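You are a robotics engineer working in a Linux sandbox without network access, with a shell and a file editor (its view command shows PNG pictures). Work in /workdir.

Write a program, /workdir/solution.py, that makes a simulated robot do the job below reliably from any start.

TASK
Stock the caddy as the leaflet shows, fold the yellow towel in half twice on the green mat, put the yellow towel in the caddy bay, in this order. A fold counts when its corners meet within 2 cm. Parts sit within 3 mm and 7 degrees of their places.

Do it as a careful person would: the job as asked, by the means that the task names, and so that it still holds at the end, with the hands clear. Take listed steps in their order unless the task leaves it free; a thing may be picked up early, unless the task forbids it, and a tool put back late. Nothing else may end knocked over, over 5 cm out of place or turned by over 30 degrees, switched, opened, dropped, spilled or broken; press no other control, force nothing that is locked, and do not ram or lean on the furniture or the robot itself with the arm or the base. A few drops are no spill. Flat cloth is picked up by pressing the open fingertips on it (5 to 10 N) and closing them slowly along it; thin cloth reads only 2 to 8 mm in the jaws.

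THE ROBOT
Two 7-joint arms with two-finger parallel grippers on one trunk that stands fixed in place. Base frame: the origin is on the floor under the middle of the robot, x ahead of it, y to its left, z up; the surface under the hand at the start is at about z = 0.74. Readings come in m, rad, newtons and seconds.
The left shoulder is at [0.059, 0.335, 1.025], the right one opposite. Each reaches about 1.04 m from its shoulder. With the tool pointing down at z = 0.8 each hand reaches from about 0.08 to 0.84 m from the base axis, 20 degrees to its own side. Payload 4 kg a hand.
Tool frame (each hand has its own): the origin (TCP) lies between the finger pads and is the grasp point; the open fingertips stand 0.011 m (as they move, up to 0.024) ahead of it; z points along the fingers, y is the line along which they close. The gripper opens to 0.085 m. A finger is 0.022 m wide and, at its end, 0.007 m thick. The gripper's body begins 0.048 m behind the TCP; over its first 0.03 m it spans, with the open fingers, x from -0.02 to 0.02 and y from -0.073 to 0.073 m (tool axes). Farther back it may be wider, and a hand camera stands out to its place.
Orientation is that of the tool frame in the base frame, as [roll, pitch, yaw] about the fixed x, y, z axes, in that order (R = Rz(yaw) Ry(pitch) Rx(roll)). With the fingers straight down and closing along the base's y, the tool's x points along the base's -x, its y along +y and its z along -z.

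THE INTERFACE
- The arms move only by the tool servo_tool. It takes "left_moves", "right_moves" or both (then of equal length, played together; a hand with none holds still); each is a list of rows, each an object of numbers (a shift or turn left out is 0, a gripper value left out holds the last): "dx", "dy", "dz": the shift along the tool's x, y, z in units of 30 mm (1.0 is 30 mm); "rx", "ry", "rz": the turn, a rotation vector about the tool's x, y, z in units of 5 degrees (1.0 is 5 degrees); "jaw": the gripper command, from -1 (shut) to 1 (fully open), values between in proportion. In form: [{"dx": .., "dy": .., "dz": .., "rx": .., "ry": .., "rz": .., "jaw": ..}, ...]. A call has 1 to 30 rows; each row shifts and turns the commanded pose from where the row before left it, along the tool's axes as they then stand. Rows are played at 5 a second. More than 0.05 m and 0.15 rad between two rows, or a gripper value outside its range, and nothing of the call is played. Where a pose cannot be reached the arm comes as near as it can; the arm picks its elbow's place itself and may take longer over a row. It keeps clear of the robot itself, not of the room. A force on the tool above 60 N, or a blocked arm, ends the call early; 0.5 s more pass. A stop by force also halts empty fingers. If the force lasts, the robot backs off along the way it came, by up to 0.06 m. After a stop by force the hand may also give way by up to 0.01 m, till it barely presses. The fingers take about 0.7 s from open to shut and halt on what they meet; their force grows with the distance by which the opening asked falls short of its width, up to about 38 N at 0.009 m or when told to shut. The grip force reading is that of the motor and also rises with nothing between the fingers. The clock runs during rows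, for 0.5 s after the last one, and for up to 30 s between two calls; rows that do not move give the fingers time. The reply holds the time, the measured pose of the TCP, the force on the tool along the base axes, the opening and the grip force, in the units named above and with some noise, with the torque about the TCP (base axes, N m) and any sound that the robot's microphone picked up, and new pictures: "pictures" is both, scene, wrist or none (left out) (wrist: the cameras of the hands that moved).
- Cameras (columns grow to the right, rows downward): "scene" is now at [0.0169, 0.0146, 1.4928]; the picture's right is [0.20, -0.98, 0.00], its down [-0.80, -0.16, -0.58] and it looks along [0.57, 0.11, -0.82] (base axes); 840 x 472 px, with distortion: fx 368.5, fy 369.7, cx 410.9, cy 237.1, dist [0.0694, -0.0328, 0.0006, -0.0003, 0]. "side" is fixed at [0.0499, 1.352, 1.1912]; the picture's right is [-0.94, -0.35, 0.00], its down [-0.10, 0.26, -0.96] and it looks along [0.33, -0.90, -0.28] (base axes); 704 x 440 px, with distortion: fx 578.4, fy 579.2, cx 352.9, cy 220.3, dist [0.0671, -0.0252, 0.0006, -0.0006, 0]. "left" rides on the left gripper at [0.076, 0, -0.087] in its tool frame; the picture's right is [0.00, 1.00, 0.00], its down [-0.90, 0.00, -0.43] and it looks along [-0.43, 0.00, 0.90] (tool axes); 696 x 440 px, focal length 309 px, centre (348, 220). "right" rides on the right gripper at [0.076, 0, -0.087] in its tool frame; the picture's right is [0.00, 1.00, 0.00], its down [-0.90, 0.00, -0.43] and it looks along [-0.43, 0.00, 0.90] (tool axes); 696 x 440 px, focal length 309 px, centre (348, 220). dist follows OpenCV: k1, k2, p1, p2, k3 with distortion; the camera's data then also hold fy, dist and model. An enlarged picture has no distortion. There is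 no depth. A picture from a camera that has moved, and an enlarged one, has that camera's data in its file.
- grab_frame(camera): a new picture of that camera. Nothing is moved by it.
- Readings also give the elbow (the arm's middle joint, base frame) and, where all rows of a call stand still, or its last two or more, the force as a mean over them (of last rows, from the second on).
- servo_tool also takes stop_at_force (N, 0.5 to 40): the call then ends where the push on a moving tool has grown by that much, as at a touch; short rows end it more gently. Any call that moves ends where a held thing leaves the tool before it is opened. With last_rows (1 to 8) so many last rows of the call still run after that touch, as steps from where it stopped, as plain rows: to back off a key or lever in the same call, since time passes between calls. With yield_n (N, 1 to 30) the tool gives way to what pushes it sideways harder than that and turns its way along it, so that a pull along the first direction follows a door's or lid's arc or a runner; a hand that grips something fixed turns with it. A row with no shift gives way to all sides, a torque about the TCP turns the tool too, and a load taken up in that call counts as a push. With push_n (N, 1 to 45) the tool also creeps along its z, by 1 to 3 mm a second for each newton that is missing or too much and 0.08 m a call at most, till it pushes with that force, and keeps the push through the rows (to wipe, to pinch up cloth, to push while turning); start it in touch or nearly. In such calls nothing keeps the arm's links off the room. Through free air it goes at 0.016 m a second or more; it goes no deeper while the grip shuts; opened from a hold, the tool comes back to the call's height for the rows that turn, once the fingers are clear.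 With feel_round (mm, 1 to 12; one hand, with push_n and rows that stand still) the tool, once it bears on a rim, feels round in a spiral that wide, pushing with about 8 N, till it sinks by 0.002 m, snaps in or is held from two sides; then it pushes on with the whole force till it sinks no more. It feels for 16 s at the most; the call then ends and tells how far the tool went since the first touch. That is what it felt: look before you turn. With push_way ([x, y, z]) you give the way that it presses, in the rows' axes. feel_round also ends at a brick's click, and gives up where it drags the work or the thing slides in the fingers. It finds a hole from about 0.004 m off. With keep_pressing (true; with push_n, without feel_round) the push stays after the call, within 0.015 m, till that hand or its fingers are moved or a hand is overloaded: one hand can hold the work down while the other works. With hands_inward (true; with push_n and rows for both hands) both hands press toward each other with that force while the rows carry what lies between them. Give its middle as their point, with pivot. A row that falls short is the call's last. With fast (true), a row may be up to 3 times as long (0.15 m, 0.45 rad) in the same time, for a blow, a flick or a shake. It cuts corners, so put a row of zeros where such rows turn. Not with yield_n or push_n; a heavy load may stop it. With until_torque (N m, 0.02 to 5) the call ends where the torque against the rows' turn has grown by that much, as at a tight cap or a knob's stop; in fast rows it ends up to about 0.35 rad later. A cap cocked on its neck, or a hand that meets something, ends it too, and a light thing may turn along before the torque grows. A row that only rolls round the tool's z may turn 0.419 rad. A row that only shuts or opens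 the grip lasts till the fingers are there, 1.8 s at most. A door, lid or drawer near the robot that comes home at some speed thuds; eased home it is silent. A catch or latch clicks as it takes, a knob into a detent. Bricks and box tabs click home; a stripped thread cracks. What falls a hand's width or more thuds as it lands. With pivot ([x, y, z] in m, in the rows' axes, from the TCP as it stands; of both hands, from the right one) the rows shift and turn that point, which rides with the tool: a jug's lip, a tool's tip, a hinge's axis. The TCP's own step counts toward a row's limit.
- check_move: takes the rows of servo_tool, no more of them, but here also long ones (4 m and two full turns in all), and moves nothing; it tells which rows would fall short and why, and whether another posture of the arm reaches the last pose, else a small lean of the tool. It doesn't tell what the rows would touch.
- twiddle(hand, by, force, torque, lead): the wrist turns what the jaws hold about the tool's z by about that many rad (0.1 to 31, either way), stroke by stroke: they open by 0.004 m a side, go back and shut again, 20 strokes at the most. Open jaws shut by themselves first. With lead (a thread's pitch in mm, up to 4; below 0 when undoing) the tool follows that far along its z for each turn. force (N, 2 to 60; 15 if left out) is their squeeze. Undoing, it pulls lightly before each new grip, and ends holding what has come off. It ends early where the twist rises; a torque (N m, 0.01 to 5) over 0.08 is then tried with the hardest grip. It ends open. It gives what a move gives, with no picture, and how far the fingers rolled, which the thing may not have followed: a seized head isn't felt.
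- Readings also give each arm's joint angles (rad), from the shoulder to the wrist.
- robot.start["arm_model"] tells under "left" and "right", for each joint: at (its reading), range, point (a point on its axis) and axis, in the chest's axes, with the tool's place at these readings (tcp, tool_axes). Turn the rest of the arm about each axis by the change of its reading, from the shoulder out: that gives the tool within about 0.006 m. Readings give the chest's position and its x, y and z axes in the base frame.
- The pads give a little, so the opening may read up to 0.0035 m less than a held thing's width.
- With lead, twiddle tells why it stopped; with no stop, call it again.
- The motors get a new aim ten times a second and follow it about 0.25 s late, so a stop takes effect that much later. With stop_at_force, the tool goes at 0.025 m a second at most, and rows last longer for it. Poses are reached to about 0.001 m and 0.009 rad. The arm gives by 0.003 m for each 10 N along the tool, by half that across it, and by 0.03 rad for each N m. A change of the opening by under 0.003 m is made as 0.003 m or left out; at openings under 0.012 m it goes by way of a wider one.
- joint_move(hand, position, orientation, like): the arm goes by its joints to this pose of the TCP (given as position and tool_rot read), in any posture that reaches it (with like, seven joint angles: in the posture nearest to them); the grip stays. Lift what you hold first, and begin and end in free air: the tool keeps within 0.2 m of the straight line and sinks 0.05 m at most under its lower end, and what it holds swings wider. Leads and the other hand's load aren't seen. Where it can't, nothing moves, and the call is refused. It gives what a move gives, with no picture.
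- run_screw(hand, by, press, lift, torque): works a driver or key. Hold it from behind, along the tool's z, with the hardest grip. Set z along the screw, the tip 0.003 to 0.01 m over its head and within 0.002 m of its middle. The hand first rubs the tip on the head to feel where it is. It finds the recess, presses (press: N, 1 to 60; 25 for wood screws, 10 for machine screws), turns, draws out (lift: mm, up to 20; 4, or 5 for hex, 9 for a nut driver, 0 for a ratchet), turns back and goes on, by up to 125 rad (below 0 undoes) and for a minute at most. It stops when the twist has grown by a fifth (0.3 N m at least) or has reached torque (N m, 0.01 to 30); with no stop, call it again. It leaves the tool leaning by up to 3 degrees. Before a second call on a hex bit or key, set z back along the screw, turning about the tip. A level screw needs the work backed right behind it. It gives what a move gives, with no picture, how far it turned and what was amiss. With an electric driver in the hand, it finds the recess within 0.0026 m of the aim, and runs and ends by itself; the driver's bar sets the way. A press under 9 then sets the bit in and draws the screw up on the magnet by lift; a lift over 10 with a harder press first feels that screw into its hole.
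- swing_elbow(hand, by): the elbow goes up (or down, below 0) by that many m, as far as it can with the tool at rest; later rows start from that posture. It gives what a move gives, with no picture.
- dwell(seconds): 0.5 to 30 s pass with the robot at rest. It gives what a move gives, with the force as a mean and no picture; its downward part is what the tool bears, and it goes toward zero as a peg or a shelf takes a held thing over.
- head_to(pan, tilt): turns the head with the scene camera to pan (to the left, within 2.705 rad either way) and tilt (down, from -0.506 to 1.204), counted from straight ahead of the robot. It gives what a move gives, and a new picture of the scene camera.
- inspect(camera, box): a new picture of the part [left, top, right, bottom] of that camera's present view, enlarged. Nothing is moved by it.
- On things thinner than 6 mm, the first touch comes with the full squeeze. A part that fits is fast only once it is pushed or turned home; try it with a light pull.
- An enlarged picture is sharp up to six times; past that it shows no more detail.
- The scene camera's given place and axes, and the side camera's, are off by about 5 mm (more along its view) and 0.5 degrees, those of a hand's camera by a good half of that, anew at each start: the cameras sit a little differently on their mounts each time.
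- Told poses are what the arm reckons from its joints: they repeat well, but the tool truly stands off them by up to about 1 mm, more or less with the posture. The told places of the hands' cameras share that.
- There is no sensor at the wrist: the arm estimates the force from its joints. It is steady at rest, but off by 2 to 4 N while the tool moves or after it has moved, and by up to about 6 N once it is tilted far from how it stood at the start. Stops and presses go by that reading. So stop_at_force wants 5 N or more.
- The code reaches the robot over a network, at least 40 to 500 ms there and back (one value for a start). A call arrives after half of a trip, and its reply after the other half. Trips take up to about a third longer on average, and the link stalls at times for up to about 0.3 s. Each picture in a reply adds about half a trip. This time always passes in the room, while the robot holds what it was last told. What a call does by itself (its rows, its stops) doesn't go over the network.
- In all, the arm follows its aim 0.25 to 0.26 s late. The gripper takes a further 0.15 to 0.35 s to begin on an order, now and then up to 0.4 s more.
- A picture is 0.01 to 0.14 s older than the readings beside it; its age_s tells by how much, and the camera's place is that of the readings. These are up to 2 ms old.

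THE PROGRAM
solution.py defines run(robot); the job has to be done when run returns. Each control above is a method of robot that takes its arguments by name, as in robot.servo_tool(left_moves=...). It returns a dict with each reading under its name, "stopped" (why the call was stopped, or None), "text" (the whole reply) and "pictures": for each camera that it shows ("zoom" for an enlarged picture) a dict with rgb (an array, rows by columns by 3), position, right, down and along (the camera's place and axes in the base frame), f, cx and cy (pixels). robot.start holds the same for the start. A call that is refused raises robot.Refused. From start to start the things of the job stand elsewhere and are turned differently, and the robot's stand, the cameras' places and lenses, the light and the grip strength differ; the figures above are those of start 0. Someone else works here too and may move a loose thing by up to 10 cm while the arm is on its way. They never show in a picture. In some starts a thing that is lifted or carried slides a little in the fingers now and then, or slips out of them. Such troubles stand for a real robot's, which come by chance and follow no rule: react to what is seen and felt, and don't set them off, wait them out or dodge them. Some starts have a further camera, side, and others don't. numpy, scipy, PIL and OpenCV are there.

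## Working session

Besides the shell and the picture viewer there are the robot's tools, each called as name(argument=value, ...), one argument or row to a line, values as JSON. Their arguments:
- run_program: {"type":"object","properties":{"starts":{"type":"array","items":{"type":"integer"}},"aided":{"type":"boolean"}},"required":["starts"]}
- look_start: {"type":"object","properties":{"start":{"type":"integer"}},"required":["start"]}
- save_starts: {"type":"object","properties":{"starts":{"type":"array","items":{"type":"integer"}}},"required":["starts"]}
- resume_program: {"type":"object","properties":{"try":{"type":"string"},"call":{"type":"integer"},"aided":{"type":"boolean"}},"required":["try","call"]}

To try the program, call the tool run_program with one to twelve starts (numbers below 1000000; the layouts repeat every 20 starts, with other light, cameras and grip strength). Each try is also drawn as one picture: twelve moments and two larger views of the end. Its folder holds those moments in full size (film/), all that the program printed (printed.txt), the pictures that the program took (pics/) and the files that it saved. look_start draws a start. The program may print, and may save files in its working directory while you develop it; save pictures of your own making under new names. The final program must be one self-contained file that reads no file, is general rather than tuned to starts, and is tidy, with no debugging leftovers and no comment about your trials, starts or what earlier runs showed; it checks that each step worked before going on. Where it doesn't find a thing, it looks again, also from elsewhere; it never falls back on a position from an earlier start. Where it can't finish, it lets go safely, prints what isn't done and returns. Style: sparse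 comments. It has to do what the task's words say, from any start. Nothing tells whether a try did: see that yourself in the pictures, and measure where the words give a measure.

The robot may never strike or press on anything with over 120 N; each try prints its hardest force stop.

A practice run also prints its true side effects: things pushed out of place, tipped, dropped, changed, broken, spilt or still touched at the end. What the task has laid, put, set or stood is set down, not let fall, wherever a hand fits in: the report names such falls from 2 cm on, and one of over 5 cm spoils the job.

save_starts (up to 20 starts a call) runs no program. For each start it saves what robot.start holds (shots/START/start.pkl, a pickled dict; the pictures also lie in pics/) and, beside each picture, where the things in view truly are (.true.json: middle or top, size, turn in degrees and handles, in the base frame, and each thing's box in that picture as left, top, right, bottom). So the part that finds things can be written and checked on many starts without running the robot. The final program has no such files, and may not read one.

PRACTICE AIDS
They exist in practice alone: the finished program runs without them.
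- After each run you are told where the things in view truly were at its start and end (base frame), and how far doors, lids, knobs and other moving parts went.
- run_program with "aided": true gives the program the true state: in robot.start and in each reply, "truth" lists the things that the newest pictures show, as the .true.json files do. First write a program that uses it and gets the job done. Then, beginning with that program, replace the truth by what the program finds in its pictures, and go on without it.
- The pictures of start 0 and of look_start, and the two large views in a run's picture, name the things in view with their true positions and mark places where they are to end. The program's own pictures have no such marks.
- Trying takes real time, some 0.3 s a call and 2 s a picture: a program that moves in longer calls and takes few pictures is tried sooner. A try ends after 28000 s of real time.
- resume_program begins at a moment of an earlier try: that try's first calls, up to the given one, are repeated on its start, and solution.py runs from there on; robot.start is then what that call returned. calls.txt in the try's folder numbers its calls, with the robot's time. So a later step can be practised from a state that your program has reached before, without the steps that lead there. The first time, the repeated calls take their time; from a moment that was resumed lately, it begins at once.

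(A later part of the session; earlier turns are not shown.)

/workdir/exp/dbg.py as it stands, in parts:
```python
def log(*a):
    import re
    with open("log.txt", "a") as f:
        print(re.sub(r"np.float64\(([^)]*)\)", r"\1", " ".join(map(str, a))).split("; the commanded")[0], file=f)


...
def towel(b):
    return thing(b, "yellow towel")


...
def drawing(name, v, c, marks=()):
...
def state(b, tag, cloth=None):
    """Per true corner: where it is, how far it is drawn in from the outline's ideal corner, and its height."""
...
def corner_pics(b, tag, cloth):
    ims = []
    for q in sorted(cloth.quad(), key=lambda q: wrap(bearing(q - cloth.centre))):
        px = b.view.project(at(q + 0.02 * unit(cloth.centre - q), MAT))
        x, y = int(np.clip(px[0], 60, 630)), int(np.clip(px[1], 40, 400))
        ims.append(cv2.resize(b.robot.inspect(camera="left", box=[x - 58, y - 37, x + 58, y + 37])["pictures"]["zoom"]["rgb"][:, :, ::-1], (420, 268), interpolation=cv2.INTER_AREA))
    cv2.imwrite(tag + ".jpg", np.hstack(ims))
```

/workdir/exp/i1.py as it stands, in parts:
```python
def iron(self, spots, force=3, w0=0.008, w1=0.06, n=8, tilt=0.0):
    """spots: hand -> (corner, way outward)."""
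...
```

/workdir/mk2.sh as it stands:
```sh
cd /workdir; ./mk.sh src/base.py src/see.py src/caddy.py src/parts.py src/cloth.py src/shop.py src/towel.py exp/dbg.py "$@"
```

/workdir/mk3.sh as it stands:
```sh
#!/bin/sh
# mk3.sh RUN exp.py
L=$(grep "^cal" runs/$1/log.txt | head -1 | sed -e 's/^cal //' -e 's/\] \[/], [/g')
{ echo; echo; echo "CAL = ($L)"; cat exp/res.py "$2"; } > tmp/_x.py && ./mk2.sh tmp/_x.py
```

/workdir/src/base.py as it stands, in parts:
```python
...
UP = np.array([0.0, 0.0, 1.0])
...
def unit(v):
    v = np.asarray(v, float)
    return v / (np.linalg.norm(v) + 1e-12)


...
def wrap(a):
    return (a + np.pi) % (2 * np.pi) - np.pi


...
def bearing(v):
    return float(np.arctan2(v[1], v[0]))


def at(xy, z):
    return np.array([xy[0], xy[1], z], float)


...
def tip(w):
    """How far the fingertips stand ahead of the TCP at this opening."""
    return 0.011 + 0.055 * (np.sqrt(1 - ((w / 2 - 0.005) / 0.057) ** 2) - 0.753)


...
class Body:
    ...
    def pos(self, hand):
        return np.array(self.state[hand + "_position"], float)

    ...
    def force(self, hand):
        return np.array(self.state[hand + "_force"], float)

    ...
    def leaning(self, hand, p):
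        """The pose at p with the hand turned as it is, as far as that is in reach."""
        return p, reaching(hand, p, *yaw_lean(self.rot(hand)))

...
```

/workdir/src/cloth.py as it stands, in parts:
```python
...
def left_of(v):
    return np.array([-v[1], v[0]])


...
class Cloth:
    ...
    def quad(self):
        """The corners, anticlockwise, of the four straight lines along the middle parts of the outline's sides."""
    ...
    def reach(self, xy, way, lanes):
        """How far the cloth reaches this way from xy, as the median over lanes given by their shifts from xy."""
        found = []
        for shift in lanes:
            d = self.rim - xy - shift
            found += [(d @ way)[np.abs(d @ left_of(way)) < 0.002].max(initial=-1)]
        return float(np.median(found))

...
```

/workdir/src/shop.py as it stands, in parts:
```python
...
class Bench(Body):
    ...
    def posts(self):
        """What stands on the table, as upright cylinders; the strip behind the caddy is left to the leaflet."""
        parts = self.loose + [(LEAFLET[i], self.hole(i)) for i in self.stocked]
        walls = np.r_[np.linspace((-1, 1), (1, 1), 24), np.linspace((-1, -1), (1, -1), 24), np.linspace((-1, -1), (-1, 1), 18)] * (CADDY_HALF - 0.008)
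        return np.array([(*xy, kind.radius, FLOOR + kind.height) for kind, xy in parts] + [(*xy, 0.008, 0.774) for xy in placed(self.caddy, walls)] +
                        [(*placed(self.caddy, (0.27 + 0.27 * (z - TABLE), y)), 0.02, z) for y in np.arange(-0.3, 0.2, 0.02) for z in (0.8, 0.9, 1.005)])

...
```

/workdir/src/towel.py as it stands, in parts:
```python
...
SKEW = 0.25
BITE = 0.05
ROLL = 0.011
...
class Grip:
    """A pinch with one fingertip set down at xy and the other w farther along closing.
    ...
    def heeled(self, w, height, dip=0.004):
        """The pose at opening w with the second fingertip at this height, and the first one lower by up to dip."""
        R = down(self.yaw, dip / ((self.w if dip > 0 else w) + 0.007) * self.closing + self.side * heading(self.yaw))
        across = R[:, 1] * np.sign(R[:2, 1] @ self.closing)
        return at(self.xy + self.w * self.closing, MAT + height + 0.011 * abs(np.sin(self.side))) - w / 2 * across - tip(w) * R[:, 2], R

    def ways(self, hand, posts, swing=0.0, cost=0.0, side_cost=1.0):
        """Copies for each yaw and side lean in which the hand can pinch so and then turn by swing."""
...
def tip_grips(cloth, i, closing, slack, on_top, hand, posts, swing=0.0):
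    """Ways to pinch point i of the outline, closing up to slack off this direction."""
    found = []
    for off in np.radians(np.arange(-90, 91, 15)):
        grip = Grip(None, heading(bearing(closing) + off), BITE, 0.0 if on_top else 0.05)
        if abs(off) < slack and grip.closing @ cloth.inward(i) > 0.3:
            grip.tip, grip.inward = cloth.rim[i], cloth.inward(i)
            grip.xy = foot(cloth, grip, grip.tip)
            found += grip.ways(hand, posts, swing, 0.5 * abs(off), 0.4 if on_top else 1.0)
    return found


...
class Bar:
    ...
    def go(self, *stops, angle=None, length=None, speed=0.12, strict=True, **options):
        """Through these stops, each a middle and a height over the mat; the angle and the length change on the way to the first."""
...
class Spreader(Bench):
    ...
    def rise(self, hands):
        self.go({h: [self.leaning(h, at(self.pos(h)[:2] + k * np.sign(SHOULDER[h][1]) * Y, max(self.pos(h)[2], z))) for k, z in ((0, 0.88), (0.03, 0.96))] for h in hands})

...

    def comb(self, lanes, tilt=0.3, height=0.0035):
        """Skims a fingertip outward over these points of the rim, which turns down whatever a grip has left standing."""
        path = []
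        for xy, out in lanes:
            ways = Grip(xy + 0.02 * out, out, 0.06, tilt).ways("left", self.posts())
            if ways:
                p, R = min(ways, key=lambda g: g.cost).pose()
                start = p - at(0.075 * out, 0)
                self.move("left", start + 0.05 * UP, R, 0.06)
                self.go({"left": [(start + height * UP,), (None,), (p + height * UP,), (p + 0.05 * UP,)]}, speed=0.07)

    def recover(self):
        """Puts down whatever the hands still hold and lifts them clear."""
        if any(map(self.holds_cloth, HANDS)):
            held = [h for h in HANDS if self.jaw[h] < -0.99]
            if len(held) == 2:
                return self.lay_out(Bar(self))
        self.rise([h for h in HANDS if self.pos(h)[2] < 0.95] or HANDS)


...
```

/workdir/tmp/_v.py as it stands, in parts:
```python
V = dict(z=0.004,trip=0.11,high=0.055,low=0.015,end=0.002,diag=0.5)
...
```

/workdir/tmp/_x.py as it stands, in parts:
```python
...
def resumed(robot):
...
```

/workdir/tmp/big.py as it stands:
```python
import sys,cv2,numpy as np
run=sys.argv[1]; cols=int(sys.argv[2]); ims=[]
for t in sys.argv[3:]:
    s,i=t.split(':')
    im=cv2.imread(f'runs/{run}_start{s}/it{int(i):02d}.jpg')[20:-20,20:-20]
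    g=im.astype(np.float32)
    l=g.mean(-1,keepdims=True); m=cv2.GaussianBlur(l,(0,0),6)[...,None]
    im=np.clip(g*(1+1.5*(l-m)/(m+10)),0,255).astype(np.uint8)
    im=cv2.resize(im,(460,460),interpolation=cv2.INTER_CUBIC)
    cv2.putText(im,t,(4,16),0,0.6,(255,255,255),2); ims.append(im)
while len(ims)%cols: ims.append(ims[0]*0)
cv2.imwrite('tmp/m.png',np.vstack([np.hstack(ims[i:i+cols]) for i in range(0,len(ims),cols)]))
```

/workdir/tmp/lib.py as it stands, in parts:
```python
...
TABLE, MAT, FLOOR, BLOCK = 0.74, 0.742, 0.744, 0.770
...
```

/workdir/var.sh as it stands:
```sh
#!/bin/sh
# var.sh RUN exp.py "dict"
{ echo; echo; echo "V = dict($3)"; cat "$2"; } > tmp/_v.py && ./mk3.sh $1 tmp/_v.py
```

```bash
cd /workdir && python3 - <<'EOF'
s=open('src/towel.py').read()
a=s.index("    def comb(self"); b=s.index("    def recover(self")
s=s[:a]+'''    def iron(self, grips, lift=0.0006, force=8):
        """One fingertip holds the cloth while the other strokes outward over the rim, which turns over whatever is folded in there."""
        starts = {h: [g.heeled(0.012, z, -lift) for z in (0.05, 0.004)] for h, g in grips.items()}
        self.go({h: [self.leaning(h, at(self.pos(h), max(self.pos(h)[2], high[0][2]))), (*high, 0.012)] for h, (high, low) in starts.items()})
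        self.go({h: [low] for h, (high, low) in starts.items()}, speed=0.08)
        paths = {h: [(*g.heeled(w, 0.004, -lift), w) for w in np.r_[[0.012] * 3, np.linspace(0.012, g.w, 9)]] + [(None,)] * 2 for h, g in grips.items()}
        self.go(paths, push_n=force)
        log("   ironed", [(round(1000 * (self.pos(h)[2] - tip(g.w) - MAT), 1), round(self.force(h)[2], 1), g.side) for h, g in grips.items()])
        self.go({h: [(self.pos(h) + 0.04 * UP,)] for h in grips}, speed=0.1)

'''+s[b:]
s=s.replace("BITE = 0.05","BITE = 0.042").replace("0.0 if on_top else 0.05","0.0 if on_top else 0.06")
open('src/towel.py','w').write(s)
EOF
cat > exp/q3.py <<'EOF'


def lane(b, cloth, k, out_k, along):
    """Corner k of the quad by bearing; stroke along x (0) or y (1), this far from the corner."""
    q = sorted(cloth.quad(), key=lambda q: wrap(bearing(q - cloth.centre)))
    a, n = q[k], q[[3, 2, 1, 0][k] if out_k == 0 else [1, 0, 3, 2][k]]
    side = unit(n - a)
    out = left_of(side) * np.sign(left_of(side) @ (a - cloth.centre))
    xy = a + along * side - 0.06 * out
    xy = xy + out * cloth.reach(xy, out, np.outer(np.linspace(-0.004, 0.004, 3), side))
    g = min(Grip(xy + 0.026 * out, -out, 0.082).ways("left", b.posts()), key=lambda g: g.cost)
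    b.iron({"left": g}, V["lift"], V["force"])


def run(robot):
    b = resumed(robot)
    cloth = state(b, "start")
    for n, l in enumerate(V["lanes"]):
        lane(b, cloth, *l)
        b.rise(["left"])
        cloth = state(b, "lane %s" % (l,))
        drawing("it%02d" % n, b.view, cloth)
    corner_pics(b, "c00", cloth)
EOF
grep "^cal" runs/055_start6/log.txt >> runs/063_start6/log.txt
./var.sh 055_start6 exp/q3.py "lift=0.0006, force=8, lanes=[(1,0,0.018),(2,0,0.018),(1,0,0.15),(1,0,0.018),(1,1,0.018)]"
```

```text
(no output)
```

resume_program(
  try="063_start6",
  call=74,
  aided=true,
)

```text
start 6: the program ran to its end; ended at 242 s after 41 calls; force stops 0; side effects: none; picture: runs/064_start6/film.png
truly, at the start (base frame, m): mix oil bottle middle [0.484, -0.225, 0.789], turned 4.0 degrees; mix oil bottle middle [0.43, -0.312, 0.789], turned -73.0 degrees; fuel stabilizer bottle middle [0.51, -0.312, 0.796], turned -76.0 degrees; grease jar middle [0.656, -0.226, 0.769], turned 61.0 degrees; plug socket middle [0.626, -0.304, 0.771], turned 137.0 degrees; long spark plug middle [0.36, -0.232, 0.787], turned 0.0 degrees; long spark plug middle [0.36, -0.28, 0.787], turned 0.0 degrees; tire gauge middle [0.36, -0.328, 0.808], turned 0.0 degrees; yellow towel middle [0.538, 0.258, 0.764], its own corners [[0.508, 0.277, 0.743], [0.517, 0.155, 0.777], [0.472, 0.218, 0.779], [0.624, 0.315, 0.743]], 24% lying open; green mat top [0.5, 0.285, 0.742], turned -90.0 degrees; caddy bay top [0.419, -0.06, 0.744], turned -90.0 degrees; tractor caddy middle [0.475, -0.06, 0.757], turned -90.0 degrees
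truly, at the end (base frame, m): mix oil bottle middle [0.484, -0.225, 0.789], turned 4.0 degrees; mix oil bottle middle [0.43, -0.312, 0.789], turned -73.0 degrees; fuel stabilizer bottle middle [0.51, -0.312, 0.796], turned -76.0 degrees; grease jar middle [0.656, -0.226, 0.769], turned 61.0 degrees; plug socket middle [0.626, -0.304, 0.771], turned 137.0 degrees; long spark plug middle [0.36, -0.232, 0.787], turned 0.0 degrees; long spark plug middle [0.36, -0.28, 0.787], turned 0.0 degrees; tire gauge middle [0.36, -0.328, 0.808], turned 0.0 degrees; yellow towel middle [0.524, 0.258, 0.743], its own corners [[0.39, 0.089, 0.743], [0.344, 0.381, 0.746], [0.659, 0.419, 0.754], [0.707, 0.137, 0.752]], 99% lying open; green mat top [0.5, 0.285, 0.742], turned -90.0 degrees; caddy bay top [0.419, -0.06, 0.744], turned -90.0 degrees; tractor caddy middle [0.475, -0.06, 0.757], turned -90.0 degrees; leaflet middle [0.829, -0.175, 0.873], turned -82.0 degrees
```

```bash
cd /workdir; cat runs/064_start6/log.txt; sed -i "s/runs\/{run}_start{s}/runs\/{run}_start{s}/" tmp/big.py; python3 tmp/big.py 064 3 6:0 6:1 6:2 6:3 6:4
```

```text
  * start 0.94 [302, 325] stray 28 nr0 r6 z1 s6 | fr3 r20 z2 s1 | fl2 r33 z10 s10 | nl1 r8 z6 s7
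   ironed [(1.4, 8.3, 0.0)]
      > 176.6 stopped in row 2 (left hand): the held thing left the tool
  * lane (1, 0, 0.018) 1.02 [302, 330] stray 14 nr0 r6 z1 s6 | fr3 r31 z18 s20 | fl2 r14 z13 s8 | nl1 r7 z6 s7
   ironed [(0.3, 8.4, 0.0)]
  * lane (2, 0, 0.018) 1.03 [301, 331] stray 13 nr0 r6 z1 s7 | fr3 r30 z18 s18 | fl2 r11 z10 s4 | nl1 r7 z4 s7
   ironed [(0.3, 9.0, 0.0)]
  * lane (1, 0, 0.15) 1.03 [302, 331] stray 12 nr0 r6 z1 s7 | fr3 r28 z18 s17 | fl2 r7 z12 s3 | nl1 r7 z4 s7
   ironed [(0.2, 7.3, 0.0)]
  * lane (1, 0, 0.018) 1.03 [302, 330] stray 5 nr0 r7 z1 s6 | fr3 r3 z11 s2 | fl2 r7 z12 s3 | nl1 r8 z4 s7
   ironed [(0.7, 7.3, -0.05)]
  * lane (1, 1, 0.018) 1.04 [302, 331] stray 5 nr0 r6 z1 s6 | fr3 r0 z10 s1 | fl2 r8 z12 s5 | nl1 r7 z4 s7
```

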